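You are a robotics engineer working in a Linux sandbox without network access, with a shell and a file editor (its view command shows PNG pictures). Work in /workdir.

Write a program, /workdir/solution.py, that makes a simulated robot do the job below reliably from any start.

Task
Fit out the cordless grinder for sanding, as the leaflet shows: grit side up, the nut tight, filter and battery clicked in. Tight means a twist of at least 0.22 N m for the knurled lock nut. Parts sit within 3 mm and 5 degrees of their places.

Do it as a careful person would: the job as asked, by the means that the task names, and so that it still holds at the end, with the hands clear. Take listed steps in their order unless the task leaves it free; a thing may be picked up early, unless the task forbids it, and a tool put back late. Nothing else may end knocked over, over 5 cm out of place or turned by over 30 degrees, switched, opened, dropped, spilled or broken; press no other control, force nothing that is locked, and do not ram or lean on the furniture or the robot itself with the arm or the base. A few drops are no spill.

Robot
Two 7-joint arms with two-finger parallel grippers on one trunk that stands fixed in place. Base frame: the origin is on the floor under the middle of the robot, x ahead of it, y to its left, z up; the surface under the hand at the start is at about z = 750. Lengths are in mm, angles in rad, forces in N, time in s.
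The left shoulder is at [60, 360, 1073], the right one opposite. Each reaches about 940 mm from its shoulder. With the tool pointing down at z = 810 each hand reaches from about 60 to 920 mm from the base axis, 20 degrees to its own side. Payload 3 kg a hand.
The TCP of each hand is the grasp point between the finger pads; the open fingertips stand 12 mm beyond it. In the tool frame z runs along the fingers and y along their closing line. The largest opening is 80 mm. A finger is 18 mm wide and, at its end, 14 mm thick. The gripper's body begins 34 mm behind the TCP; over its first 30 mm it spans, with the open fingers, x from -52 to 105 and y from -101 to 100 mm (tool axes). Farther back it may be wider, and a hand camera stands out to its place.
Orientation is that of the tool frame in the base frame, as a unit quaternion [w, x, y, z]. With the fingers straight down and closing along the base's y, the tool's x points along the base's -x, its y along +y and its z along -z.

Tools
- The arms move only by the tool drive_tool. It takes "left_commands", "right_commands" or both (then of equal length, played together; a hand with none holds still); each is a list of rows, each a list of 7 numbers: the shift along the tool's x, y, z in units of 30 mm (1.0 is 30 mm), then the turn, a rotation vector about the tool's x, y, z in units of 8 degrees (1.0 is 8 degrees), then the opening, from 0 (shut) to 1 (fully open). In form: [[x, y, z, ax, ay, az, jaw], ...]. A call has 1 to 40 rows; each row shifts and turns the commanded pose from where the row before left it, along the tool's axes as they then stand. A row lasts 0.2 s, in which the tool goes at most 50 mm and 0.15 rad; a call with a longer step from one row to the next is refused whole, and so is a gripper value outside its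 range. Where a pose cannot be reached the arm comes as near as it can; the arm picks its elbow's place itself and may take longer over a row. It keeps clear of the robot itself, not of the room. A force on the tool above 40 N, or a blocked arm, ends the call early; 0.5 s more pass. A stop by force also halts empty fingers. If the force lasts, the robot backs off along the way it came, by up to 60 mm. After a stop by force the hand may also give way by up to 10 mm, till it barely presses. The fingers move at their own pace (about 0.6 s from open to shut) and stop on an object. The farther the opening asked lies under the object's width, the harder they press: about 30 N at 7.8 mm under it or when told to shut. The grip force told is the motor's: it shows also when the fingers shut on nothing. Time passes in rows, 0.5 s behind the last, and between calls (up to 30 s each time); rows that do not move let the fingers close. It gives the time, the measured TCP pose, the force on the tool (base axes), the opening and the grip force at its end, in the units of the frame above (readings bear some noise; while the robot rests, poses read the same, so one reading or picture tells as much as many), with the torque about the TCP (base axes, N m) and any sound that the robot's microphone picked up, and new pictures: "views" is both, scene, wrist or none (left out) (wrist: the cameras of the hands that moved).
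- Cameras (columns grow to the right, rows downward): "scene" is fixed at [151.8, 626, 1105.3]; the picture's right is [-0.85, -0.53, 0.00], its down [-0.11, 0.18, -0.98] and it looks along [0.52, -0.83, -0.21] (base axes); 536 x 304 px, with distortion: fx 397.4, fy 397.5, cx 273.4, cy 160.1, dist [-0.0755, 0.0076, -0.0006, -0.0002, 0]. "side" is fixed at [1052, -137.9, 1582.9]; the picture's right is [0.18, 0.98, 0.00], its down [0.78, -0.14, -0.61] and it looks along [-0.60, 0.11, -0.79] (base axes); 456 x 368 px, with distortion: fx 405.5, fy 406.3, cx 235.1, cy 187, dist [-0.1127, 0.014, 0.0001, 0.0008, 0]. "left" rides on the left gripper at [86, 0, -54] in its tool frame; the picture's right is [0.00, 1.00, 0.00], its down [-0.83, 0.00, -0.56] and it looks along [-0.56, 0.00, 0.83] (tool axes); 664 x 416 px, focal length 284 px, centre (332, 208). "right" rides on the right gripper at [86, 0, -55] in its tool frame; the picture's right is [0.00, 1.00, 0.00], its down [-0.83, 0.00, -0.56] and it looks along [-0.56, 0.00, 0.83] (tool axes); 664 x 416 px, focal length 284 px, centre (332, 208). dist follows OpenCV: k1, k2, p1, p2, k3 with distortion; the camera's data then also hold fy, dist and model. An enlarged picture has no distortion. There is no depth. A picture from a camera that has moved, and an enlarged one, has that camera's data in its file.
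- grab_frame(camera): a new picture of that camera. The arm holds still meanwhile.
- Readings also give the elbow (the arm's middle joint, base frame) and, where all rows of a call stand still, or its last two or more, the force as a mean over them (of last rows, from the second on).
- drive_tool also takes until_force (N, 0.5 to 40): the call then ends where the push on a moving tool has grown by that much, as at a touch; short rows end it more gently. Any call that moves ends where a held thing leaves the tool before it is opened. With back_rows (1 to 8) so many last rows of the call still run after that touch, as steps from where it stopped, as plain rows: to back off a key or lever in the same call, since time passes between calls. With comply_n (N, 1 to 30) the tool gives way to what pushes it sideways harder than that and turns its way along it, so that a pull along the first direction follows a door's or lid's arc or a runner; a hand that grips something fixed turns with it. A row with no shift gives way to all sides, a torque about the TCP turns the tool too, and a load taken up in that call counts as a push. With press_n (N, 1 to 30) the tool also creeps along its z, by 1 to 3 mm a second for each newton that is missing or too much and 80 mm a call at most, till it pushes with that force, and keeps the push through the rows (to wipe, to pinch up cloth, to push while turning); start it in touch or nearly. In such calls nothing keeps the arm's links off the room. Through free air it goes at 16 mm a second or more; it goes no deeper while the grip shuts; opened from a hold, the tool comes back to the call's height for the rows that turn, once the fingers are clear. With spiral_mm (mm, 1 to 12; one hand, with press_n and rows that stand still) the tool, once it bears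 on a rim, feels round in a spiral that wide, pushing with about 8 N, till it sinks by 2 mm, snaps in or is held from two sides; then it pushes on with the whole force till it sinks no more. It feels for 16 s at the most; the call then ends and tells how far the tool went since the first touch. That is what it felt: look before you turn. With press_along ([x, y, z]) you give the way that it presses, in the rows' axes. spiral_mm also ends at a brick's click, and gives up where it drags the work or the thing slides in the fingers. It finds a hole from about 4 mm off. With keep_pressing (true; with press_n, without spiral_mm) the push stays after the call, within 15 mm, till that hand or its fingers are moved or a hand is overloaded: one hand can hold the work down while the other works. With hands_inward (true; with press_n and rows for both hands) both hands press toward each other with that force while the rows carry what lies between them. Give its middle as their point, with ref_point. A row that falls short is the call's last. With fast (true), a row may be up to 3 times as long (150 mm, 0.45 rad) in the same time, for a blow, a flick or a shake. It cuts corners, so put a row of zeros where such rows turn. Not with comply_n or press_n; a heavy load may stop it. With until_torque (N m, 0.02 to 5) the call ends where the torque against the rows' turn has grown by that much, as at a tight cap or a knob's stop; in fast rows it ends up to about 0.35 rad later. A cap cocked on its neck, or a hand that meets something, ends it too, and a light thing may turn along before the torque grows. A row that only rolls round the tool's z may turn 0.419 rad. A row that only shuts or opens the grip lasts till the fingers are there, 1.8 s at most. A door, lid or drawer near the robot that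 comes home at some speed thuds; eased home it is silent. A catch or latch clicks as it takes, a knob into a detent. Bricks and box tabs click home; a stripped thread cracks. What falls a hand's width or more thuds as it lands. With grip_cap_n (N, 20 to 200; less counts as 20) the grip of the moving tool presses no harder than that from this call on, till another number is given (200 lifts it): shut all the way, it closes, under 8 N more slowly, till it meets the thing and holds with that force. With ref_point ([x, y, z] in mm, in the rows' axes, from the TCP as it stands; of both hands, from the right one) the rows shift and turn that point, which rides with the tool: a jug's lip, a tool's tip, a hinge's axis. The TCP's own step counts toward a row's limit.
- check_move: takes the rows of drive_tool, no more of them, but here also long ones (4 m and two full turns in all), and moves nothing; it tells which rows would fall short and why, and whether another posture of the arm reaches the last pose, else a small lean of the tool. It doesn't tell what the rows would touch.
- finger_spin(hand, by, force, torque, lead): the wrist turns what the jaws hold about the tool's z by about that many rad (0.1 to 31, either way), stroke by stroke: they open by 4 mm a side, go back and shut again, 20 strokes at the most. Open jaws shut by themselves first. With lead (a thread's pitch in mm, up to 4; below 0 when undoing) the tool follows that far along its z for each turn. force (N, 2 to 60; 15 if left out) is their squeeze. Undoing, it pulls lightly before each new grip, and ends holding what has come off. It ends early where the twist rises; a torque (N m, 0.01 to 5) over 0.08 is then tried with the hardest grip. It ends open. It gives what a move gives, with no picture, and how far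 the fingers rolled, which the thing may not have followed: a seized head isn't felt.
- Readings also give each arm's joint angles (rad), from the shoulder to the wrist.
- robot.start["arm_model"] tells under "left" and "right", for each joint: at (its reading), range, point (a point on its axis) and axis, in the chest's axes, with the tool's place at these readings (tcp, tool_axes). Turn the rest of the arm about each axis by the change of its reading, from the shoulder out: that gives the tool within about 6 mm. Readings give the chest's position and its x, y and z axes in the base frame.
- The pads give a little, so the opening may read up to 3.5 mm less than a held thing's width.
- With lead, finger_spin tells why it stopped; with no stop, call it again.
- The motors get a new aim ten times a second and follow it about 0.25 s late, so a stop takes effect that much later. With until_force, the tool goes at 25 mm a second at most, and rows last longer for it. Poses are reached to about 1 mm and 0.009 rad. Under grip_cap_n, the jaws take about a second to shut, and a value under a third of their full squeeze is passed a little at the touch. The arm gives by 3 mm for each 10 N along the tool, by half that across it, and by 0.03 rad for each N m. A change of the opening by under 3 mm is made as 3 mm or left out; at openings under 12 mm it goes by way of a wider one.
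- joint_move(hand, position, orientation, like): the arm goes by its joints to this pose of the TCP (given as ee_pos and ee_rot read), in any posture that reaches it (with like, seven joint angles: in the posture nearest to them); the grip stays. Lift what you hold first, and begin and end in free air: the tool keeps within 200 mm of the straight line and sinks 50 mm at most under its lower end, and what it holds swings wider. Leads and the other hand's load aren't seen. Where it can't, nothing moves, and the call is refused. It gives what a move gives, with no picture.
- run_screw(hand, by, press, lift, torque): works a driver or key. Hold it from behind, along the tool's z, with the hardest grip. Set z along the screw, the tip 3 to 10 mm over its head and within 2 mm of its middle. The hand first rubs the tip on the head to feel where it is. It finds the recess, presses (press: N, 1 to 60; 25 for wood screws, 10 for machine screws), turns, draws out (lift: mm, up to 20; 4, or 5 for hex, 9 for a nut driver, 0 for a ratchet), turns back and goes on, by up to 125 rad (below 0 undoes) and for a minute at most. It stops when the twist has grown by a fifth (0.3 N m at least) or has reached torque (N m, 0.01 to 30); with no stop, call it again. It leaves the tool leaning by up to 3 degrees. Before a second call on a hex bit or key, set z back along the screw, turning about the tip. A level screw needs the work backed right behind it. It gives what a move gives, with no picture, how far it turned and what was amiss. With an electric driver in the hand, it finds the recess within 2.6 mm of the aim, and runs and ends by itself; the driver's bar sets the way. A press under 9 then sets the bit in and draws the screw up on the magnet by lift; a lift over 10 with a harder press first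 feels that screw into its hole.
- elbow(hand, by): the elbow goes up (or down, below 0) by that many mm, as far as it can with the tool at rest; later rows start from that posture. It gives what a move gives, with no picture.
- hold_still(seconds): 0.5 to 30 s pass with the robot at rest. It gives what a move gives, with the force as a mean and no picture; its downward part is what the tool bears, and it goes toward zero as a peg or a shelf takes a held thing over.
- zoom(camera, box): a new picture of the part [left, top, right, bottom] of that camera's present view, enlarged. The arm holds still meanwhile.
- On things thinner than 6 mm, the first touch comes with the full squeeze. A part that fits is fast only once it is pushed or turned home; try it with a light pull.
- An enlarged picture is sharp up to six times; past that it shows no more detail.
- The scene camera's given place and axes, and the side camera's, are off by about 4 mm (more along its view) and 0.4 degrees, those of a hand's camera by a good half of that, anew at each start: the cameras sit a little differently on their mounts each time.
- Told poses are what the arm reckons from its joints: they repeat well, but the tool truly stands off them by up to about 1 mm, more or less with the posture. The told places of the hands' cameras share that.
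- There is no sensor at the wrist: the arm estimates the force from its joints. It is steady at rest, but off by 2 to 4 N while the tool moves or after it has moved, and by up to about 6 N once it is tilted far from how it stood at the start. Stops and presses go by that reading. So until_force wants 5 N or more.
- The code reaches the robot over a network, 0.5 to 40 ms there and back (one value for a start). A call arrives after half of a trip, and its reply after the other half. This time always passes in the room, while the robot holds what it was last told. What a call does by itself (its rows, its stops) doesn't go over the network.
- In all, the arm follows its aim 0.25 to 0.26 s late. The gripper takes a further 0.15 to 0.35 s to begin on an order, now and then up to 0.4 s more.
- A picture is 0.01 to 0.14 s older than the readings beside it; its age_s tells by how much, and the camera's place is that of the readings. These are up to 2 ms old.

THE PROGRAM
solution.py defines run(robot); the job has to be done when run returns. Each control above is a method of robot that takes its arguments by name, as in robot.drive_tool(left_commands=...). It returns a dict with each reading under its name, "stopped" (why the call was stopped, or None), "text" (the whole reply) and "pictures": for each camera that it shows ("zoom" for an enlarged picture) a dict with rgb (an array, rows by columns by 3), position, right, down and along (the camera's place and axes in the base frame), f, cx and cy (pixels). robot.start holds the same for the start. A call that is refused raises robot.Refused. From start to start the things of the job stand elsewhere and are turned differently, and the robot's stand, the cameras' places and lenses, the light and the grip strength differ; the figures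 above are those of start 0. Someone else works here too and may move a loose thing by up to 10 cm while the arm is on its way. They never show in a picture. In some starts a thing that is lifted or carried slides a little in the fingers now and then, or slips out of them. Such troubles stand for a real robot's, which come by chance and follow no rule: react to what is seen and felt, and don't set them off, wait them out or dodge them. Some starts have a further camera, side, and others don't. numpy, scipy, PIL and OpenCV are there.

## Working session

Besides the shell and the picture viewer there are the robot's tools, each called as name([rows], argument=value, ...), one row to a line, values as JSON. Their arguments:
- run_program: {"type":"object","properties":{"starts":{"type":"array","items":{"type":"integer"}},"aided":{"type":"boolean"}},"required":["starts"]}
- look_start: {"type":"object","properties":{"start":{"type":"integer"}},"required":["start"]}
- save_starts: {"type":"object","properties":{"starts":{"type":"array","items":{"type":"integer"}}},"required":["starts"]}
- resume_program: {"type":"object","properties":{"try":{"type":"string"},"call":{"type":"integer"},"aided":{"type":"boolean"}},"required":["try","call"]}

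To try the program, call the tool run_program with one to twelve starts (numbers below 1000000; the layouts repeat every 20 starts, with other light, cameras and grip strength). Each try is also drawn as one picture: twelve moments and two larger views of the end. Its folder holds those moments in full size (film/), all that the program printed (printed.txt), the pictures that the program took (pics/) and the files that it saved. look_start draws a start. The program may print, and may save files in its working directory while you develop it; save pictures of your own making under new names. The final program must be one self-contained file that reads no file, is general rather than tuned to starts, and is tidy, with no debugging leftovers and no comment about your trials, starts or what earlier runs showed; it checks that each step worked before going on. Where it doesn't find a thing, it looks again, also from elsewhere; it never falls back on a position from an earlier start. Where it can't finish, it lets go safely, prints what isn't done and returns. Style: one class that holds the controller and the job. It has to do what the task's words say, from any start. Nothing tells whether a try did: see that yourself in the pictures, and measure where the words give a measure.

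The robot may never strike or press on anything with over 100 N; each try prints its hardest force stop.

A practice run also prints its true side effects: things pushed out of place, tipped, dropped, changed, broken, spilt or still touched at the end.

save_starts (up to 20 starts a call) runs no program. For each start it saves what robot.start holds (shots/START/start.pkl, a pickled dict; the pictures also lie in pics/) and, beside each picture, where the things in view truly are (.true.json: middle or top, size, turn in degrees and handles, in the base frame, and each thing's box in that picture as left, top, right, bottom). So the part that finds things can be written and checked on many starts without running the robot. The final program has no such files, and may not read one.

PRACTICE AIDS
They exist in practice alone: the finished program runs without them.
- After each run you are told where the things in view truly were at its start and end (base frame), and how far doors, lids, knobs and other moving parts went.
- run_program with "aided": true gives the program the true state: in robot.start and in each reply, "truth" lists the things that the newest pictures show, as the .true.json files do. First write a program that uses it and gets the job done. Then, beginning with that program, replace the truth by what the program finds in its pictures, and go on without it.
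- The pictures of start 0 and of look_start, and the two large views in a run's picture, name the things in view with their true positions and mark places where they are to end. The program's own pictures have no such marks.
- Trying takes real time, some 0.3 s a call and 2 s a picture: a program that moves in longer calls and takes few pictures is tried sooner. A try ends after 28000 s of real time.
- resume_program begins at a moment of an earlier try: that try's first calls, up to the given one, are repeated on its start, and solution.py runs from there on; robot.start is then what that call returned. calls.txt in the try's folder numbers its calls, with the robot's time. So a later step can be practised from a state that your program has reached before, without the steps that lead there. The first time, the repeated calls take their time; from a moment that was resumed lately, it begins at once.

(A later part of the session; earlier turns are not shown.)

run_program(starts=[2,3,5,7,9,10,11,14], aided=true)

```text
start 2: the program ran to its end; ended at 506 s after 273 calls; force stops 0; side effects: none; picture: runs/052_start2/film.png
truly, at the start (base frame, mm): disc guard middle [710.0, 297.0, 785.0], turned -90.0 degrees; brass inner flange middle [521.0, -192.0, 772.0], turned 108.0 degrees; rubber backing pad middle [715.0, 150.0, 803.0], turned -90.0 degrees; red fibre disc middle [715.0, 15.0, 805.0], turned -90.0 degrees; knurled lock nut middle [630.0, -136.0, 774.0], turned 57.0 degrees; orange dust filter middle [710.0, -135.0, 793.0], turned -90.0 degrees; battery pack middle [647.0, 402.0, 784.0], turned 90.0 degrees; used sanding disc middle [535.0, 555.0, 851.0], turned -90.0 degrees; grinder pad middle [535.0, 555.0, 844.0],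 turned to 0.0 degrees (shut 0.0, open 360.0); flat file middle [605.0, 475.0, 752.0], turned 3.0 degrees; glue spreader middle [575.0, 705.0, 1021.0], turned -65.0 degrees; cordless grinder middle [604.0, 79.0, 833.0], turned -90.0 degrees; angle grinder middle [656.0, 555.0, 786.0], turned -180.0 degrees
truly, at the end (base frame, mm): disc guard middle [605.0, -12.0, 857.0], turned -90.0 degrees; brass inner flange middle [605.0, -30.0, 856.0], turned 111.0 degrees; rubber backing pad middle [605.0, -29.0, 868.0], turned 3.0 degrees; red fibre disc middle [701.0, -47.0, 769.0], turned -94.0 degrees; knurled lock nut middle [629.0, -137.0, 774.0], turned 57.0 degrees; orange dust filter middle [709.0, -136.0, 793.0], turned -90.0 degrees; battery pack middle [647.0, 402.0, 784.0], turned 90.0 degrees; used sanding disc middle [535.0, 555.0, 851.0], turned -90.0 degrees; grinder pad middle [535.0, 555.0, 844.0], turned to 0.0 degrees (shut 0.0, open 360.0); glue spreader middle [575.0, 705.0, 1021.0], turned -65.0 degrees
truly, parts that move: grinder pad turns from 0 (shut) to 360 (open) degrees: 0 at the start, 0 to 0 on the way, 0 at the end
Fitting the fibre disc: the fibre disc slipped out of the fingers.
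Fitting the fibre disc: the fingers did not get hold of the fibre disc.
Fitting the fibre disc: the fibre disc is no longer where it was.
Fitting the fibre disc: the fibre disc is no longer where it was.
Fitting the fibre disc: the fibre disc is no longer where it was.
Fitting the fibre disc: the fibre disc is no longer where it was.
Fitting the fibre disc: the fibre disc is no longer where it was.
Fitting the fibre disc: the fibre disc is no longer where it was.
Trouble: the fibre disc could not be fitted.
Not in place: fibre disc, lock nut, filter, battery.

start 3: the program ran to its end; ended at 349 s after 234 calls; force stops 0; side effects: none; picture: runs/052_start3/film.png
truly, at the start (base frame, mm): disc guard middle [726.0, 375.0, 785.0], turned -165.0 degrees; brass inner flange middle [555.0, 207.0, 772.0], turned 3.0 degrees; rubber backing pad middle [765.0, 200.0, 803.0], turned -90.0 degrees; red fibre disc middle [765.0, 65.0, 805.0], turned -90.0 degrees; knurled lock nut middle [688.0, -88.0, 774.0], turned -112.0 degrees; orange dust filter middle [760.0, -85.0, 792.0], turned -90.0 degrees; battery pack middle [615.0, 347.0, 806.0], turned -90.0 degrees; used sanding disc middle [585.0, 605.0, 851.0], turned -90.0 degrees; glue spreader middle [625.0, 755.0, 1021.0], turned -65.0 degrees; grinder pad middle [585.0, 605.0, 844.0], turned to 0.0 degrees (shut 0.0, open 360.0); cordless grinder middle [654.0, 129.0, 833.0], turned -90.0 degrees; laminate chip middle [440.0, -165.0, 751.0], turned -30.0 degrees; cut-off glue bottle middle [625.0, 755.0, 885.0], turned -90.0 degrees; angle grinder middle [706.0, 605.0, 786.0], turned 180.0 degrees; flat file middle [655.0, 525.0, 752.0], turned 3.0 degrees; grinder kit board middle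 [770.0, 115.0, 785.0], turned -90.0 degrees
truly, at the end (base frame, mm): disc guard middle [655.0, 37.0, 857.0], turned -90.0 degrees; brass inner flange middle [656.0, 19.0, 856.0], turned 9.0 degrees; rubber backing pad middle [655.0, 19.0, 868.0], turned 2.0 degrees; red fibre disc middle [732.0, 118.0, 769.0], turned -12.0 degrees; knurled lock nut middle [688.0, -90.0, 774.0], turned -112.0 degrees; orange dust filter middle [760.0, -87.0, 793.0], turned -90.0 degrees; battery pack middle [616.0, 345.0, 806.0], turned -90.0 degrees; used sanding disc middle [585.0, 605.0, 851.0], turned -90.0 degrees; grinder pad middle [585.0, 605.0, 844.0], turned to 0.0 degrees (shut 0.0, open 360.0); glue spreader middle [625.0, 755.0, 1021.0], turned -65.0 degrees
truly, parts that move: grinder pad turns from 0 (shut) to 360 (open) degrees: 0 at the start, 0 to 0 on the way, 0 at the end
Fitting the fibre disc: the fibre disc slipped out of the fingers.
Fitting the fibre disc: there is no room to grip the fibre disc.
Fitting the fibre disc: there is no room to grip the fibre disc.
Fitting the fibre disc: there is no room to grip the fibre disc.
Fitting the fibre disc: there is no room to grip the fibre disc.
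Fitting the fibre disc: there is no room to grip the fibre disc.
Fitting the fibre disc: there is no room to grip the fibre disc.
Fitting the fibre disc: there is no room to grip the fibre disc.
Trouble: the fibre disc could not be fitted.
Not in place: fibre disc, lock nut, filter, battery.

start 5: the program ran to its end; ended at 280 s after 199 calls; force stops 0; side effects: none; picture: runs/052_start5/film.png
truly, at the start (base frame, mm): disc guard middle [686.0, 362.0, 768.0], turned 64.0 degrees; brass inner flange middle [499.0, -138.0, 754.0], turned 157.0 degrees; rubber backing pad middle [765.0, 100.0, 803.0], turned -90.0 degrees; red fibre disc middle [765.0, -35.0, 805.0], turned -90.0 degrees; knurled lock nut middle [682.0, -175.0, 774.0], turned -51.0 degrees; orange dust filter middle [760.0, -185.0, 793.0], turned -90.0 degrees; battery pack middle [615.0, 247.0, 806.0], turned -90.0 degrees; used sanding disc middle [585.0, 505.0, 851.0], turned -90.0 degrees; grinder pad middle [585.0, 505.0, 844.0], turned to 0.0 degrees (shut 0.0, open 360.0); glue spreader middle [625.0, 655.0, 1021.0], turned -65.0 degrees; cordless grinder middle [654.0, 29.0, 833.0], turned -90.0 degrees; flat file middle [655.0, 425.0, 752.0], turned 3.0 degrees; angle grinder middle [706.0, 505.0, 786.0], turned 180.0 degrees; cut-off glue bottle middle [625.0, 655.0, 885.0], turned -90.0 degrees; grinder switch middle [683.0, 539.0, 780.0], slid to 0.0 (shut 0.0, open 11.0); grinder kit board middle [770.0, 15.0, 785.0], turned -90.0 degrees
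truly, at the end (base frame, mm): disc guard middle [655.0, -62.0, 857.0], turned -89.0 degrees; brass inner flange middle [656.0, -79.0, 856.0], turned 162.0 degrees; rubber backing pad middle [655.0, -80.0, 868.0], turned 1.0 degrees; red fibre disc middle [654.0, -80.0, 876.0], turned 20.0 degrees; knurled lock nut middle [682.0, -175.0, 774.0], turned -51.0 degrees; orange dust filter middle [760.0, -185.0, 793.0], turned -90.0 degrees; battery pack middle [615.0, 247.0, 806.0], turned -90.0 degrees; cordless grinder middle [654.0, 30.0, 832.0], turned -90.0 degrees; laminate chip middle [440.0, -265.0, 751.0], turned -30.0 degrees; grinder kit board middle [770.0, 15.0, 785.0], turned -90.0 degrees; laminate chip middle [770.0, -300.0, 751.0], turned 50.0 degrees; grinder leaflet middle [916.0, 15.0, 901.0], turned -90.0 degrees
truly, parts that move: grinder pad turns from 0 (shut) to 360 (open) degrees: 0 at the start, 0 to 0 on the way, 0 at the end; grinder switch slides from 0 (shut) to 11 (open) mm: 0 at the start, 0 to 0 on the way, 0 at the end
DISC DONE

start 7: the program ran to its end; ended at 274 s after 192 calls; force stops 0; side effects: none; picture: runs/052_start7/film.png
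truly, at the start (base frame, mm): disc guard middle [710.0, 147.0, 785.0], turned -90.0 degrees; brass inner flange middle [443.0, -348.0, 754.0], turned 110.0 degrees; rubber backing pad middle [715.0, 0.0, 803.0], turned -90.0 degrees; red fibre disc middle [715.0, -135.0, 805.0], turned -90.0 degrees; knurled lock nut middle [718.0, -228.0, 774.0], turned -110.0 degrees; orange dust filter middle [710.0, -285.0, 792.0], turned -90.0 degrees; battery pack middle [594.0, 197.0, 792.0], turned 107.0 degrees; cordless grinder middle [604.0, -71.0, 833.0], turned -90.0 degrees; used sanding disc middle [535.0, 405.0, 851.0], turned -90.0 degrees; grinder pad middle [535.0, 405.0, 844.0], turned to 0.0 degrees (shut 0.0, open 360.0); grinder leaflet middle [866.0, -85.0, 901.0], turned -90.0 degrees; grinder kit board middle [720.0, -85.0, 785.0], turned -90.0 degrees; laminate chip middle [720.0, -400.0, 751.0], turned 50.0 degrees; glue spreader middle [575.0, 555.0, 1021.0], turned -65.0 degrees; flat file middle [605.0, 325.0, 752.0], turned 3.0 degrees; angle grinder middle [656.0, 405.0, 786.0], turned 180.0 degrees
truly, at the end (base frame, mm): disc guard middle [605.0, -162.0, 857.0], turned -90.0 degrees; brass inner flange middle [606.0, -179.0, 856.0], turned 111.0 degrees; rubber backing pad middle [605.0, -180.0, 868.0], turned 2.0 degrees; red fibre disc middle [605.0, -179.0, 876.0], turned 9.0 degrees; knurled lock nut middle [718.0, -228.0, 774.0], turned -110.0 degrees; orange dust filter middle [710.0, -285.0, 793.0], turned -90.0 degrees; battery pack middle [594.0, 197.0, 792.0], turned 108.0 degrees; cordless grinder middle [604.0, -71.0, 832.0], turned -90.0 degrees; laminate chip middle [390.0, -365.0, 751.0], turned -30.0 degrees; grinder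 kit board middle [720.0, -85.0, 785.0], turned -90.0 degrees; laminate chip middle [720.0, -400.0, 751.0], turned 50.0 degrees; grinder leaflet middle [866.0, -85.0, 901.0], turned -90.0 degrees
truly, parts that move: grinder pad turns from 0 (shut) to 360 (open) degrees: 0 at the start, 0 to 0 on the way, 0 at the end
Fitting the fibre disc: the left hand fell short by 20 mm.
DISC DONE

start 9: the program ran to its end; ended at 376 s after 239 calls; force stops 0; side effects: none; picture: runs/052_start9/film.png
truly, at the start (base frame, mm): disc guard middle [663.0, 296.0, 785.0], turned -180.0 degrees; brass inner flange middle [443.0, -10.0, 754.0], turned 172.0 degrees; rubber backing pad middle [715.0, 100.0, 803.0], turned -90.0 degrees; red fibre disc middle [715.0, -35.0, 805.0], turned -90.0 degrees; knurled lock nut middle [636.0, -158.0, 774.0], turned 147.0 degrees; orange dust filter middle [710.0, -185.0, 792.0], turned -90.0 degrees; battery pack middle [565.0, 269.0, 792.0], turned -141.0 degrees; used sanding disc middle [535.0, 505.0, 851.0], turned -90.0 degrees; grinder pad middle [535.0, 505.0, 844.0], turned to 0.0 degrees (shut 0.0, open 360.0); cordless grinder middle [604.0, 29.0, 833.0], turned -90.0 degrees; glue spreader middle [575.0, 655.0, 1021.0], turned -65.0 degrees; laminate chip middle [390.0, -265.0, 751.0], turned -30.0 degrees; flat file middle [605.0, 425.0, 752.0], turned 3.0 degrees; angle grinder middle [656.0, 505.0, 786.0], turned 180.0 degrees
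truly, at the end (base frame, mm): disc guard middle [605.0, -61.0, 857.0], turned -90.0 degrees; brass inner flange middle [604.0, -80.0, 856.0], turned 174.0 degrees; rubber backing pad middle [604.0, -80.0, 868.0], turned 8.0 degrees; red fibre disc middle [604.0, -80.0, 876.0], turned 114.0 degrees; knurled lock nut middle [636.0, -158.0, 774.0], turned 147.0 degrees; orange dust filter middle [710.0, -185.0, 793.0], turned -90.0 degrees; battery pack middle [565.0, 269.0, 792.0], turned -141.0 degrees; cordless grinder middle [604.0, 30.0, 832.0], turned -90.0 degrees; laminate chip middle [390.0, -265.0, 751.0], turned -30.0 degrees; grinder kit board middle [720.0, 15.0, 785.0], turned -90.0 degrees; laminate chip middle [720.0, -300.0, 751.0], turned 50.0 degrees; grinder leaflet middle [866.0, 15.0, 901.0], turned -90.0 degrees
truly, parts that move: grinder pad turns from 0 (shut) to 360 (open) degrees: 0 at the start, 0 to 0 on the way, 0 at the end
Fitting the fibre disc: the fibre disc slipped out of the fingers.
DISC DONE

start 10: the program ran to its end; ended at 418 s after 246 calls; force stops 0; side effects: none; picture: runs/052_start10/film.png
truly, at the start (base frame, mm): disc guard middle [760.0, 197.0, 785.0], turned -90.0 degrees; brass inner flange middle [507.0, -97.0, 754.0], turned 177.0 degrees; rubber backing pad middle [765.0, 50.0, 803.0], turned -90.0 degrees; red fibre disc middle [765.0, -85.0, 805.0], turned -90.0 degrees; knurled lock nut middle [620.0, -227.0, 774.0], turned -78.0 degrees; orange dust filter middle [760.0, -235.0, 793.0], turned -90.0 degrees; battery pack middle [634.0, 281.0, 788.0], turned 90.0 degrees; cordless grinder middle [654.0, -21.0, 833.0], turned -90.0 degrees; used sanding disc middle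 [585.0, 455.0, 851.0], turned -90.0 degrees; grinder pad middle [585.0, 455.0, 844.0], turned to 0.0 degrees (shut 0.0, open 360.0); laminate chip middle [440.0, -315.0, 751.0], turned -30.0 degrees; flat file middle [655.0, 375.0, 752.0], turned 3.0 degrees; glue spreader middle [625.0, 605.0, 1021.0], turned -65.0 degrees; angle grinder middle [706.0, 455.0, 786.0], turned -180.0 degrees; grinder kit board middle [770.0, -35.0, 785.0], turned -90.0 degrees
truly, at the end (base frame, mm): disc guard middle [655.0, -112.0, 857.0], turned -90.0 degrees; brass inner flange middle [656.0, -130.0, 856.0], turned 178.0 degrees; rubber backing pad middle [655.0, -130.0, 868.0], turned -12.0 degrees; red fibre disc middle [760.0, -13.0, 769.0], turned 36.0 degrees; knurled lock nut middle [620.0, -227.0, 774.0], turned -78.0 degrees; orange dust filter middle [760.0, -235.0, 793.0], turned -90.0 degrees; battery pack middle [634.0, 281.0, 787.0], turned 90.0 degrees; glue spreader middle [625.0, 605.0, 1021.0], turned -65.0 degrees; used sanding disc middle [585.0, 455.0, 851.0], turned -90.0 degrees; grinder pad middle [585.0, 455.0, 844.0], turned to 0.0 degrees (shut 0.0, open 360.0); cut-off glue bottle middle [625.0, 605.0, 885.0], turned -90.0 degrees
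truly, parts that move: grinder pad turns from 0 (shut) to 360 (open) degrees: 0 at the start, 0 to 0 on the way, 0 at the end
Fitting the fibre disc: the fibre disc slipped out of the fingers.
Fitting the fibre disc: there is no room to grip the fibre disc.
Fitting the fibre disc: there is no room to grip the fibre disc.
Fitting the fibre disc: there is no room to grip the fibre disc.
Fitting the fibre disc: there is no room to grip the fibre disc.
Fitting the fibre disc: there is no room to grip the fibre disc.
Fitting the fibre disc: there is no room to grip the fibre disc.
Fitting the fibre disc: there is no room to grip the fibre disc.
Trouble: the fibre disc could not be fitted.
Not in place: fibre disc, lock nut, filter, battery.

start 11: the program ran to its end; ended at 2618 s after 987 calls; force stops 0; side effects: none; picture: runs/052_start11/film.png
truly, at the start (base frame, mm): disc guard middle [710.0, 197.0, 785.0], turned -90.0 degrees; brass inner flange middle [552.0, -294.0, 772.0], turned 109.0 degrees; rubber backing pad middle [715.0, 50.0, 803.0], turned -90.0 degrees; red fibre disc middle [715.0, -85.0, 805.0], turned -90.0 degrees; knurled lock nut middle [610.0, -250.0, 774.0], turned -90.0 degrees; orange dust filter middle [710.0, -235.0, 793.0], turned -90.0 degrees; battery pack middle [692.0, 294.0, 785.0], turned 90.0 degrees; used sanding disc middle [535.0, 455.0, 851.0], turned -90.0 degrees; cordless grinder middle [604.0, -21.0, 833.0], turned -90.0 degrees; grinder pad middle [535.0, 455.0, 844.0], turned to 0.0 degrees (shut 0.0, open 360.0); glue spreader middle [575.0, 605.0, 1021.0], turned -65.0 degrees; grinder kit board middle [720.0, -35.0, 785.0], turned -90.0 degrees; grinder leaflet middle [866.0, -35.0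, 901.0], turned -90.0 degrees; flat file middle [605.0, 375.0, 752.0], turned 3.0 degrees; angle grinder middle [656.0, 455.0, 786.0], turned 180.0 degrees; cut-off glue bottle middle [575.0, 605.0, 885.0], turned -90.0 degrees
truly, at the end (base frame, mm): disc guard middle [605.0, -111.0, 857.0], turned -90.0 degrees; brass inner flange middle [606.0, -129.0, 856.0], turned 113.0 degrees; rubber backing pad middle [606.0, -129.0, 868.0], turned 1.0 degrees; red fibre disc middle [602.0, -122.0, 925.0], turned -136.0 degrees; knurled lock nut middle [610.0, -250.0, 774.0], turned -90.0 degrees; orange dust filter middle [710.0, -235.0, 793.0], turned -90.0 degrees; battery pack middle [692.0, 295.0, 785.0], turned 90.0 degrees; glue spreader middle [575.0, 605.0, 1021.0], turned -65.0 degrees; used sanding disc middle [535.0, 455.0, 851.0], turned -90.0 degrees; grinder pad middle [535.0, 455.0, 844.0], turned to 0.0 degrees (shut 0.0, open 360.0); cut-off glue bottle middle [575.0, 605.0, 885.0], turned -90.0 degrees; laminate chip middle [475.0, 535.0, 751.0], turned -65.0 degrees; angle grinder middle [656.0, 455.0, 786.0], turned 180.0 degrees
truly, parts that move: grinder pad turns from 0 (shut) to 360 (open) degrees: 0 at the start, 0 to 0 on the way, 0 at the end
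Fitting the fibre disc: the fibre disc slipped out of the fingers.
Fitting the fibre disc: the fibre disc is not to be found.
Fitting the fibre disc: the fibre disc is not to be found.
Fitting the fibre disc: the fibre disc is not to be found.
Fitting the fibre disc: the fibre disc is not to be found.
Fitting the fibre disc: the fibre disc is not to be found.
Fitting the fibre disc: the fibre disc is not to be found.
Fitting the fibre disc: the fibre disc is not to be found.
Trouble: the fibre disc could not be fitted.
Not in place: fibre disc, lock nut, filter, battery.

start 14: the program ran to its end; ended at 360 s after 240 calls; force stops 0; side effects: none; picture: runs/052_start14/film.png
truly, at the start (base frame, mm): disc guard middle [672.0, 233.0, 785.0], turned 148.0 degrees; brass inner flange middle [489.0, -238.0, 772.0], turned 59.0 degrees; rubber backing pad middle [715.0, 50.0, 803.0], turned -90.0 degrees; red fibre disc middle [715.0, -85.0, 805.0], turned -90.0 degrees; knurled lock nut middle [633.0, -200.0, 774.0], turned 155.0 degrees; orange dust filter middle [710.0, -235.0, 792.0], turned -90.0 degrees; battery pack middle [565.0, 197.0, 806.0], turned -90.0 degrees; glue spreader middle [575.0, 605.0, 1021.0], turned -65.0 degrees; used sanding disc middle [535.0, 455.0, 851.0], turned -90.0 degrees; grinder pad middle [535.0, 455.0, 844.0], turned to 0.0 degrees (shut 0.0, open 360.0); cordless grinder middle [604.0, -21.0, 833.0], turned -90.0 degrees; cut-off glue bottle middle [575.0, 605.0, 885.0], turned -90.0 degrees; angle grinder middle [656.0, 455.0, 786.0], turned 180.0 degrees; flat file middle [605.0, 375.0, 752.0], turned 3.0 degrees; grinder switch middle [633.0, 489.0, 780.0], slid to 0.0 (shut 0.0, open 11.0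); grinder kit board middle [720.0, -35.0, 785.0], turned -90.0 degrees
truly, at the end (base frame, mm): disc guard middle [605.0, -111.0, 857.0], turned -91.0 degrees; brass inner flange middle [606.0, -130.0, 856.0], turned 59.0 degrees; rubber backing pad middle [605.0, -129.0, 868.0], turned -3.0 degrees; red fibre disc middle [604.0, -130.0, 876.0], turned 79.0 degrees; knurled lock nut middle [633.0, -200.0, 774.0], turned 155.0 degrees; orange dust filter middle [710.0, -235.0, 793.0], turned -90.0 degrees; battery pack middle [565.0, 197.0, 806.0], turned -90.0 degrees; cordless grinder middle [604.0, -20.0, 832.0], turned -90.0 degrees; grinder kit board middle [720.0, -35.0, 785.0], turned -90.0 degrees; laminate chip middle [390.0, -315.0, 751.0], turned -30.0 degrees; laminate chip middle [720.0, -350.0, 751.0], turned 50.0 degrees; grinder leaflet middle [866.0, -35.0, 901.0], turned -90.0 degrees
truly, parts that move: grinder pad turns from 0 (shut) to 360 (open) degrees: 0 at the start, 0 to 0 on the way, 0 at the end; grinder switch slides from 0 (shut) to 11 (open) mm: 0 at the start, 0 to 0 on the way, 0 at the end
Fitting the fibre disc: the fibre disc slipped out of the fingers.
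DISC DONE
```

```bash
cd /workdir && ls && ls runs | tail -20 && cat tools/build.sh && wc -l src/*.py
```

```text
dev
pics
runs
shots
solution.py
src
start0
tools
047_start81
050_start100
050_start102
050_start103
050_start104
050_start105
050_start106
050_start107
050_start109
050_start110
050_start118
051_start118
052_start10
052_start11
052_start14
052_start2
052_start3
052_start5
052_start7
052_start9
#!/bin/bash
# build.sh [main [run call]]
cd /workdir
if [ -z "$1" ]; then cat src/*.py > solution.py; else cat src/*.py dev/wrap.py dev/$1.py > solution.py
if [ -z "$2" ]; then echo "STATE=None; BASE=0" >> solution.py; else python3 -c "
import pickle;print('STATE=%r; BASE=$3'%pickle.load(open('runs/$2/states.pkl','rb'))[$3].hex())" >> solution.py; fi; fi
python3 -c "import ast;ast.parse(open('/workdir/solution.py').read())" && wc -l solution.py
  217 src/a_geom.py
  178 src/b_models.py
  355 src/c_vision.py
  129 src/d_plan.py
  961 src/e_job.py
 1840 total
```

```bash
cd /workdir && cat src/e_job.py | sed -n 1,520p
```

```text
class GrinderJob:
    """Drives the robot through the job.  A step that fails raises RuntimeError with the reason."""

    def __init__(self, robot):
        self.robot = robot
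        self.reading = dict(robot.start)
        self.hand = "right"
        self.jaw = {hand: 80.0 for hand in SIDES}
        self.cameras = {hand: {} for hand in SIDES}
        self.lenses = {camera: (np.array(picture["rgb"].shape[1::-1]), picture["f"])
                       for camera, picture in robot.start["pictures"].items()}
        self.kit = None
        self.watch = None  # the kit's pose as the other hand's camera sees it, while that looks on
        self.places = {}   # name of a part: its pose in the kit's frame
        self.lost = {}     # name of a part whose place is not known: where it was last, or None
        self.held = None   # part, hand, and the part's pose in that hand's tool frame
        self.fitted = []   # names of the parts that are on the grinder
        self.fast = []     # names of those that have clicked in or are tight
        self.sounds = ""   # what has been heard
        self.mishaps = []  # (hand, tool pose) that the hand has failed to get to

    # ------------------------------------------------------------ moving

    def call(self, control, **arguments):
        try:
            reply = getattr(self.robot, control)(**arguments)
        except self.robot.Refused as refusal:
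            raise RuntimeError(f"{control} was refused: {refusal}") from refusal
        self.reading.update(reply)
        self.sounds += str(reply.get("heard", ""))
        if self.held and ("left the tool" in str(reply.get("stopped"))
                          or self.reading[self.held.hand + "_opening"] < self.held.width / 3):
            part, tool, self.held = self.held.part, self.tool_of(self.held.hand), None
            self.lost[part.name] = apply(inverse(self.kit), tool[:3, 3])
            raise RuntimeError(f"the {part.name} slipped out of the fingers")
        return reply

    def tool_of(self, hand):
        w, x, y, z = self.reading[hand + "_ee_rot"]
        return frame(self.reading[hand + "_ee_pos"], Rotation.from_quat([x, y, z, w]).as_matrix())

    @property
    def tool(self):
        return self.tool_of(self.hand)

    @property
    def opening(self):
        return self.reading[self.hand + "_opening"]

    @property
    def other(self):
        return OTHER[self.hand]

    @property
    def loaded(self):
        return self.held is not None and self.held.hand == self.hand

    def rows(self, poses):
        """The commands that take the hand from each pose to the next."""
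        steps = [inverse(a) @ b for a, b in zip(poses, poses[1:])]
        return {self.hand + "_commands":
                [np.r_[step[:3, 3] / 30, rotvec(step) / 8, self.jaw[self.hand] / 80].tolist() for step in steps]}

    def drive(self, *poses, step=40, turn_step=7.5, **options):
        """Go in straight lines through the poses."""
        path = [self.tool] + subdivide([self.tool, *poses], step, turn_step)
        for first in range(0, len(path) - 1, 40):
            reply = self.call("drive_tool", **self.rows(path[first:first + 41]), **options)
            if reply["stopped"]:
                break
        return reply

    def mishap(self, goal, reason):
        """Note that the hand failed to get to a pose, and give the error to raise."""
        self.mishaps.append((self.hand, goal))
        return RuntimeError(reason)

    def effort(self, hand, tool):
        """The strain of a tool pose, and more where the hand has failed before."""
        return strain(hand, tool) + 15 * sum(hand == failed and all(np.less(gap(tool, goal), (100, 20)))
                                             for failed, goal in self.mishaps)

    def go(self, *poses, **options):
        """Go through the poses and make sure that the hand got to the last."""
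        for way in (poses, poses[-1:]):
            stopped = self.drive(*way, **options)["stopped"]
            short, sweep = gap(self.tool, poses[-1])
            if not stopped and short < 3 and sweep < 2:
                return
            if stopped or short > 15:
                break
        raise self.mishap(poses[-1], stopped or f"the {self.hand} hand fell short by {short:.0f} mm")

    def nudge(self, shift, **options):
        """Shift the hand slowly along the kit's axes."""
        return self.drive(frame(self.kit[:3, :3] @ shift) @ self.tool, step=0.6, **options)

    def grip(self, opening, **options):
        self.jaw[self.hand] = min(opening, 80)
        return self.drive(self.tool, self.tool, self.tool, **options)

    def things(self, but=None):
        """All that is known to stand about, as (shape, pose)."""
        fixed = [(KIT, self.kit), (LEAFLET, self.kit @ LEAFLET_POSE), (HAND, self.tool_of(self.other))]
        parts = [(part, self.kit @ self.places[part.name]) for part in PARTS if part.name in self.places]
        if self.held:
            parts.append((self.held.part, self.tool_of(self.held.hand) @ self.held.pose))
        return [(thing, pose) for thing, pose in fixed + parts if thing is not but]

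    def loose_parts(self):
        return [part for part in PARTS if part.name in self.places and part.name not in self.fitted]

    def neighbours(self, part, within):
        """The loose parts near one, the nearest first."""
        ways = {other.name: gap(self.places[part.name], self.places[other.name])[0] for other in self.loose_parts()}
        return sorted((other for other in PARTS if 0 < ways.get(other.name, 0) < within), key=lambda p: ways[p.name])

    def obstacles(self, but=None):
        return self.things(self.held.part if self.loaded else but) + [(BENCH, self.kit)]

    def body_room(self, hand, tool, but=None):
        """Free room about a hand's body and forearm."""
        things = [(thing, pose) for thing, pose in self.obstacles(but) if thing is not HAND or hand == self.hand]
        return min(room(apply(tool, HAND_SKIN), things), room(arm_posture(hand, tool).links, things, 85) - 60)

    def finger_room(self, tool, opening, but=None, skim=0):
        """Free room about the fingers, less their lowest skim mm."""
        points = apply(tool, finger_skin(opening))
        points[:, 2] = np.maximum(points[:, 2], points[:, 2].min() + skim)
        return room(points, self.obstacles(but))

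    def room_at(self, tool):
        """Free room about the whole hand and what it holds."""
        free = min(self.body_room(self.hand, tool), self.finger_room(tool, max(self.opening, self.jaw[self.hand])))
        if self.loaded:
            free = min(free, room(apply(tool @ self.held.pose, self.held.part.skin), self.obstacles()))
        return free

    def in_reach(self, poses):
        path = [self.tool] + subdivide([self.tool, *poses], 1000, 60)
        return "fall short" not in self.call("check_move", **self.rows(path))["text"]

    def follow_route(self, goal):
        """Go to a pose by a way on which nothing is touched, if there is one.

        If possible the way leaves a wide berth and keeps the wrist bent, since a straight one may flip over.
        """
        ends = [(pose, self.room_at(pose) - 1) for pose in (self.tool, goal)]
        bent = min(24, *(arm_posture(self.hand, pose).bend - 3 for pose, _ in ends))

        def is_free(route):
            way = subdivide(sum(route, [self.tool]), 15, 8)
            needs = (min(berth, *(free + gap(pose, end)[0] / 10 for end, free in ends)) for pose in way)
            return (all(strain(self.hand, pose, least_bend) < np.inf for pose in way[2:-2])
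                    and all(self.room_at(pose) >= need for pose, need in zip(way, needs)))

        for least_bend, berth in itertools.product((bent, min(bent, 0)), (15, 4)):
            found = filter(None, (next(filter(is_free, group), None) for group in routes(self.hand, self.tool, goal)))
            for route in itertools.islice(found, 5):
                if self.in_reach(sum(route, [])):
                    for leg in route:
                        if max(gap(self.tool, leg[-1])) > 1:
                            self.go(*leg, step=25 if self.loaded else 40)
                    return True
        return False

    def unwind(self):
        """Raise the hand into free air, bit by bit if a joint is at its end; then go to rest by the joints."""
        for _ in range(14):
            if self.tool[2, 3] > 1080:
                self.call("joint_move", hand=self.hand, position=REST[self.hand], orientation=[0, 0, 1, 0],
                          like=REST_JOINTS)
                return
            least = min(self.room_at(self.tool), 5) - 1
            for shift in (0 * Z, -50 * self.tool[:3, 2], -60 * X):
                aside = frame(shift) @ self.tool
                way = [self.tool, aside, frame((REST[self.hand][2] - aside[2, 3]) * Z) @ aside]
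                if all(self.room_at(pose) > least for pose in subdivide(way, 15, 8)):
                    if self.drive(*way[1:], step=15, until_force=15)["stopped"]:
                        return
                    break

    def travel(self, goal):
        """Go to a pose without touching anything; by way of the resting posture if the arm is in a tangle."""
        if self.room_at(goal) < -3:
            raise self.mishap(goal, f"there is no room for the {self.hand} hand")
        if not self.follow_route(goal):
            self.unwind()
            if not self.follow_route(goal):
                raise self.mishap(goal, f"no free way for the {self.hand} hand")

    def park(self, hand):
        """Take a hand out of the way, with its arm in an easy posture."""
        self.hand = hand
        if np.linalg.norm(self.tool[:3, 3] - REST[hand]) > 20:
            self.travel(frame(REST[hand]) @ DOWN)
        if np.abs(self.reading[hand + "_joint angles"][2:5:2]).max() > 0.7:
            self.unwind()

    def use(self, hand):
        """Make a hand the working one, with the other one parked."""
        self.park(OTHER[hand])
        self.hand = hand

    # ------------------------------------------------------------ looking

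    def picture(self, around=None, hand=None, offset=np.eye(4)):
        """A view from a hand, the working one if none is named, enlarged around the points if any are given."""
        hand = hand or self.hand
        if around is None:
            picture = self.call("grab_frame", camera=hand)["pictures"][hand]
        else:
            size, f = self.lenses[hand]
            local = apply(inverse(self.tool_of(hand) @ CAMERA), around)
            pixels = np.clip(f * local[:, :2] / np.maximum(local[:, 2:], 20) + size / 2, 0, size)
            half = size / 2 * np.clip(((np.ptp(pixels, axis=0) + 40) / size).max(), 0.2, 1)
            middle = np.clip((pixels.min(0) + pixels.max(0)) / 2, half, size - half)
            corners = np.r_[middle - half, middle + half].round().astype(int).tolist()
            picture = self.call("zoom", camera=hand, box=corners)["pictures"]["zoom"]
        return make_view(picture, self.tool_of(hand), self.reading[hand + "_opening"], offset, **self.cameras[hand])

    def set_up(self):
        """Calibrate both hand cameras and find the grinder."""
        for x, y in ((540, 190), (470, 260), (580, 140)):
            views = []
            for self.hand, side in SIDES.items():
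                self.go(frame((x, side * y, 1110)) @ turn(Y, 10) @ DOWN)
                view = self.picture()
                mount, support = find_mount(view)
                if support > 0.6 and not self.cameras[self.hand]:
                    self.cameras[self.hand] = {"mount": mount, "white": white_of(view)}
                views.append(self.picture())
            found = find_kit(views)
            if found.merit > 0.5 and all(self.cameras.values()):
                self.kit = found.pose
                self.places = {PAD.name: frame(PAD_POST), DISC.name: frame(DISC_POST)}
                self.lost = {part.name: None for part in PARTS if part.name not in self.places}
                return
        raise RuntimeError("the grinder was not found")

    def sight_kit(self, *views):
        """Take a whole view and measure the kit's pose anew in it and in the given ones."""
        views, others = [self.picture(), *views], self.things(but=KIT)
        level = about(apply(self.tool, 30 * Z), swing(self.kit[:3, 2], Z)) @ self.kit
        found = fit(KIT, level, views, others, (2, 2, 1.5, 0.2, 0.2, 0.4))
        if found.support < 0.7 and found.count > 200:
            guesses = [(level @ turn(Z, yaw), grid(20, 2)) for yaw in range(-4, 5)]
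            pushed = best_pose(KIT, guesses, views, others, (4, 4, 1.5, 0.2, 0.2, 1), 2.5, tries=3)
            if max(found.support, pushed.support) < 0.55:
                pushed = find_kit(views[:1])
            found = pushed if pushed.merit > max(found.support + 0.08, 0.55) else found
        if found.count > 150 and found.support < 0.38:
            raise RuntimeError("the grinder is no longer where it was")
        if found.count > 60 and found.support > 0.5:
            self.kit = found.pose
        return views[0]

    def sight_spindle(self, view, slack=(1.5, 1.5, 0.2)):
        """Shift the kit's pose to where a view shows the spindle: the grinder has play in its cradle."""
        found = fit(SPINDLE, self.kit, [view], self.things(but=KIT), (*slack, 0.01, 0.01, 0.01), (2, 1.2, 0.8, 0.5))
        if found.support > 0.5 and found.count > 20:
            self.kit = found.pose

    def look_at(self, spot, way=330, facing=Z):
        """Bring a camera over a spot of the kit's frame, as nearly along a direction as it can, and give its view."""
        options = []
        for hand, lean, yaw in itertools.product(SIDES, (15, 25, 35, 45), (0, 30, 60)):
            pose = aim(apply(self.kit, spot), way, lean, -SIDES[hand] * yaw)
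            free = min(self.body_room(hand, pose), self.finger_room(pose, 80))
            cost = self.effort(hand, pose) + yaw / 20 + (hand != self.hand) - 23 * abs((pose @ CAMERA)[:3, 2] @ facing)
            options.append(Record(hand=hand, pose=pose, merit=free - cost))
        self.use(best(options).hand)
        self.travel(best(options).pose)
        if self.opening < 75:
            self.grip(80)
        return self.sight_kit()

    def shows(self, view, part):
        return share_in_sight(part, self.kit @ self.places[part.name], view, self.things(but=part)) > 0.8

    def sight(self, part):
        """Measure a part anew in an enlarged picture, and tell whether it is still about its noted place."""
        pose, others = self.kit @ self.places[part.name], self.things(but=part)
        view = self.picture(apply(pose, part.skin))
        found = best_pose(part, [(pose, grid(4, 1))], [view], others, (4, 4, 1, 2, 2, 6), 1.5, tries=2)
        found = found if found.merit > 0.9 else polish(part, found, view, others)
        if found.merit > LIKELY:
            self.places[part.name] = inverse(self.kit) @ found.pose
        return found.merit > LIKELY

    def ways_to_lie(self, part):
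        """A lost part's (ground, rests): one that has been elsewhere before may lie on other parts, or on its edge."""
        bare = relief(self.kit, [(KIT, self.kit)])
        if self.lost[part.name] is None:
            return [(bare, part.rests)]
        heaped = relief(self.kit, [(thing, pose) for thing, pose in self.things(but=part)
                                   if thing is KIT or hasattr(thing, "seat")])
        return [(heaped, part.rests), (bare, part.rests)] + [(bare, ON_EDGE)] * is_small_ring(part)

    def examine(self, part, place):
        """Fit a lost part to an enlarged picture of a place, and note it as found if that leaves no doubt."""
        view, others = self.picture(apply(self.kit @ place, part.skin)), self.things(but=part)
        found = find_resting(part, self.kit, self.ways_to_lie(part), apply(place, part.middle), view, others, 16, 12)
        place, slant = inverse(self.kit) @ found.pose, angle(view.eye - found.pose[:3, 3], found.pose[:3, 2])
        if found.merit > SURE and (part.period or not 70 < slant < 110):
            self.places[part.name] = place
            del self.lost[part.name]
        return Record(part=part, place=place, merit=found.merit)

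    def search(self, part, view):
        """Search a view for a lost part, and give the fits that remain in doubt."""
        others, ways, doubts = self.things(but=part), self.ways_to_lie(part), []
        count = 10 if is_small_ring(part) else 3
        likely = likely_spots(part, self.kit, ways[0][0], view, others, 3 * count, self.lost[part.name])
        for first in range(0, len(likely), count):
            rough = [find_resting(part, self.kit, ways, spot, view, others, 40 if part.by_rim else 24, 40 // count)
                     for spot in likely[first:first + count]]
            for guess in sorted(rough, key=lambda found: -found.merit)[:3]:
                if guess.merit > 0.5:
                    doubts.append(self.examine(part, inverse(self.kit) @ guess.pose))
                if part.name not in self.lost:
                    return []
        return doubts

    def take_stock(self, view):
        """Check the loose parts that a view should show, search it for the lost ones, and give the doubtful fits."""
        for part in self.loose_parts():
            if self.shows(view, part) and not self.sight(part):
                self.lost[part.name] = self.places.pop(part.name)[:3, 3]
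        return [doubt for part in sorted(PARTS, key=lambda part: -len(part.skin)) if part.name in self.lost
                for doubt in self.search(part, view)]

    def survey(self, near=None):
        """Look about, first near a point, till no part is lost; go close to what might be one."""
        spots, visited = np.array(LOOKOUTS, float), []
        if near is not None:
            close = near * (1, 1, 0) + np.array([(0, 0, 0), (-40, 90, 0), (-40, -90, 0)])
            spots = np.vstack([close, spots[np.linalg.norm(spots - near, axis=1).argsort()]])
        for number, spot in enumerate(np.vstack([spots, spots + (70, 45, 0), spots - (70, 45, 0)]), 1):
            doubts = [doubt for doubt in self.take_stock(self.look_at(np.minimum(spot, (60, 420, 0))))
                      if doubt.merit > 0.7 and all(gap(doubt.place, place)[0] > 20 for place in visited)]
            if doubts and (near is not None or number >= len(spots)):
                part, place = best(doubts).part, best(doubts).place
                visited.append(place)
                if self.attempt(self.look_at, apply(place, part.middle), 230, Z if part.period else place[:3, 2]):
                    self.examine(part, place)
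            if not self.lost:
                return

    def find(self, part):
        """Make sure of a part's place."""
        self.survey(self.lost[part.name] if part.name in self.lost else self.places[part.name][:3, 3])
        if part.name in self.lost:
            raise RuntimeError(f"the {part.name} is not to be found")

    def sight_held(self):
        """Measure how the held part sits in the fingers, and give the view of the hand that holds it."""
        part, axes = self.held.part, self.tool[:3, :3]
        pose, others = self.tool @ self.held.pose, self.things(but=part) if self.watch is None else []
        views = [self.picture(apply(pose, part.skin))]
        if self.watch is not None:
            views.append(self.picture(apply(pose, part.skin), self.other, self.kit @ inverse(self.watch)))
        found = rate(part, fit(part, pose, views, others, (2, 1, 2, 2, 5, 2), (2.5, 1.5, 1, 0.7, 0.5), axes=axes),
                     views[0], others)
        for doubt, reach, step, sweep in (SURE, 12, 1.5, 30), (LIKELY if part.by_rim else 0.75, 39, 3, 90):
            if found.merit < doubt:
                views[0] = views[0] if reach < 20 else self.picture()
                slips = [turn(X, a / 2) if part.by_rim else turn(Y, a) for a in range(-sweep, sweep + 1, 5)]
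                shifts = grid(reach, step, step * part.by_rim) @ axes[:, [0, 2, 1]].T
                guesses = [(self.tool @ slip @ self.held.pose, shifts) for slip in slips]
                guesses += [(found.pose @ twin, shifts) for twin in part.twins if not part.by_rim]
                slipped = best_pose(part, guesses, views, others, (3, 1, 3, 3, 6, 3), step, axes=axes)
                found = slipped if slipped.merit > found.merit + 0.04 else found
            if part is GUARD:
                found = settle_yaw(found, views[0], others)
        if found.merit < (0.4 if part.by_rim and self.watch is None else LIKELY):
            raise RuntimeError(f"the {part.name} is not to be seen in the fingers")
        self.held.pose = inverse(self.tool) @ found.pose
        return views[0]

    # ------------------------------------------------------------ taking and setting down

    def awkwardness(self, hand, tool, grip, part, but=None):
        """The cost of a hand's coming to a grip; infinite where it would touch something."""
        cost = self.effort(hand, tool) if part.by_rim or tool[2, 2] < -0.42 else np.inf
        for pose in (tool, tool @ frame(-STAND_OFF / 2 * Z), tool @ frame(-STAND_OFF * Z)):
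            if cost < np.inf:
                free = 2 * self.finger_room(pose, grip.width + SPARE, part, 6)
                free = free if free < 4 else min(free, self.body_room(hand, pose, but))
                cost += np.inf if free < 4 else max(0, 12 - free) / 2
        return cost if cost == np.inf or self.finger_room(tool, grip.width + SPARE, part) > -1 else np.inf

    def choose_grip(self, part, targets, fitting):
        """The easiest hand and grip to take a part to one of the (pose, cost) targets, or None."""
        pose = self.places[part.name]
        picks = [(grip.cost + strain(hand, self.kit @ pose @ grip.pose), hand, grip)
                 for hand in SIDES for grip in part.grips if grip.fits or not fitting]
        targets = sorted(((target, cost + gap(pose, target)[1] / 120) for target, cost in targets), key=lambda t: t[1])
        leads_on = functools.cache(lambda index: fitting or self.leads_on(part, targets[index][0]))
        plan, least = None, np.inf
        for bound, hand, grip in sorted(picks, key=lambda pick: pick[0]):
            if not targets or bound + targets[0][1] >= least:
                break
            if room(apply(grip.pose, finger_skin(grip.width + 6)), [(part, np.eye(4))]) < 0:
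                continue
            taking = grip.cost + self.awkwardness(hand, self.kit @ pose @ grip.pose, grip, part) + (hand != self.hand)
            for index, (target, cost) in enumerate(targets):
                if taking + cost >= least - 0.5:
                    break
                cost += taking + self.awkwardness(hand, self.kit @ target @ grip.pose, grip, part, but=part)
                cost += 25 if cost < least and not leads_on(index) else 0
                if cost < least:
                    plan, least = Record(hand=hand, grip=grip, opening=grip.width + SPARE, target=target), cost
        return plan

    def plan_fitting(self, part):
        return self.choose_grip(part, seats_of(part), fitting=True)

    def leads_on(self, part, pose):
        """Whether one grip would take a part from this pose to its seat or, if it lies on its side, stand it up."""
        upright = pose[2, 2] > 0.99
        return any(self.awkwardness(hand, self.kit @ pose @ grip.pose, grip, part, but=part) < 8
                   and (not upright or any(strain(hand, self.kit @ seat @ grip.pose) < 3 for seat, _ in seats_of(part)))
                   for grip in part.grips if (grip.fits if upright else grip.pose[2, 2] < -0.45 and grip.cost < 8)
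                   for hand in SIDES)

    def spare_places(self, part, pose, shunned=None):
        """Free resting poses on the board, away from a shunned point, each with its cost.

        A part that cannot be stood up is best laid down with its top toward the robot.
        """
        spots = [spot for spot in np.array(SPARE_PLACES)
                 if room(apply(self.kit, [spot + 45 * Z]), self.things(but=part), 45) > 44
                 and (shunned is None or np.linalg.norm(spot - shunned) > NEIGHBOURLY + 40)]
        rests = [turn(Y, 45)] if part.by_rim else part.rests + ON_EDGE[:1] * is_small_ring(part)
        for spot, rest, yaw in itertools.product(spots, rests, range(0, 360, 30)):
            place = turn(Z, yaw) @ rest @ frame(-part.middle)
            place = frame(spot - apply(place, part.skin)[:, 2].min() * Z) @ place
            if place[2, 2] > -0.1 and max(gap(pose, place)) > 20:
                yield place, gap(pose, place)[0] / 100 + (0 if place[2, 2] > 0.99 else 45 + 5 * place[0, 2])

    def approach(self, part, planner):
        """Bring the open fingers round a part, planning anew till the plan suits what is measured from close by.

        Gives the plan, or None if the planner finds none.
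        """
        for tolerance in 4, 5, 7, 10:
            plan = planner(part)
            if not plan:
                return None
            self.use(plan.hand)
            self.jaw[self.hand] = 80
            planned = self.kit @ self.levelled(part) @ plan.grip.pose
            self.travel(planned @ frame(-STAND_OFF * Z))
            view = self.sight_kit()
            if not self.sight(part):
                raise RuntimeError(f"the {part.name} is no longer where it was")
            for other in self.neighbours(part, 100):
                if self.shows(view, other):
                    self.sight(other)
            tool = self.kit @ self.levelled(part) @ plan.grip.pose
            way = [tool @ frame(-back * Z) for back in (25, 12, 0)]
            if max(gap(planned, tool)) < tolerance and all(
                    self.finger_room(pose, plan.opening, part, 6) > 0.9 and self.body_room(self.hand, pose, part) > 2
                    for pose in way):
                self.grip(plan.opening)
                self.drive(*way, step=4.5, until_force=9)
                if gap(self.tool, tool)[0] > 2.5:
                    raise self.mishap(tool, f"the fingers did not get to the {part.name}")
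                return plan
        raise RuntimeError(f"the measures of the {part.name} do not agree")

    def is_on_post(self, part):
        place = self.places[part.name]
        return place[2, 2] > 0.99 and np.linalg.norm([DISC_POST, PAD_POST] - place[:3, 3], axis=1).min() < 7

    def levelled(self, part):
        """A part's place, made level if it lies on a post."""
        return frame(self.places[part.name][:3, 3]) if part.by_rim and self.is_on_post(part) else self.places[part.name]

    def take(self, part, plan):
        """Close the fingers on a part and lift it."""
        self.grip(0)
        if not max(0.7, plan.grip.width - 6) < self.opening < plan.grip.width + 6:
            raise self.mishap(self.tool, f"the fingers did not get hold of the {part.name}")
        pose = inverse(self.tool) @ self.kit @ self.places.pop(part.name)
        self.held = Record(part=part, hand=self.hand, pose=pose, width=self.opening)
        self.go(frame(25 * Z) @ self.tool, step=5, until_force=15)
        self.sight_held()

    def carrying(self, pose, height=0):
        """The tool pose that holds the part this high over a pose of the kit's frame."""
        return self.kit @ frame(height * Z) @ pose @ inverse(self.held.pose)

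    def held_place(self):
        return inverse(self.kit) @ self.tool @ self.held.pose

    def back_off(self):
        """Open the fingers and draw them back."""
        self.grip(self.opening + SPARE)
        self.go(self.tool @ frame(-STAND_OFF * Z), step=12)

    def release(self):
        self.places[self.held.part.name], self.held = self.held_place(), None
        self.back_off()

    def line_up(self, pose, height):
        """Hold the part just over a pose of the kit's frame, as measured in one view of both."""
        for _ in range(3):
            if self.body_room(self.hand, self.carrying(pose)) < 0:
                raise RuntimeError(f"the {self.held.part.name} has shifted too far in the fingers")
            self.go(self.carrying(pose, height), step=5, turn_step=3, until_force=15)
            self.sight_kit(self.sight_held())
            if max(gap(self.tool, self.carrying(pose, height))) < 1:
                return

    def set_down(self, target):
        self.travel(self.carrying(target, 40))
        self.sight_held()
        self.line_up(target, 8)
```

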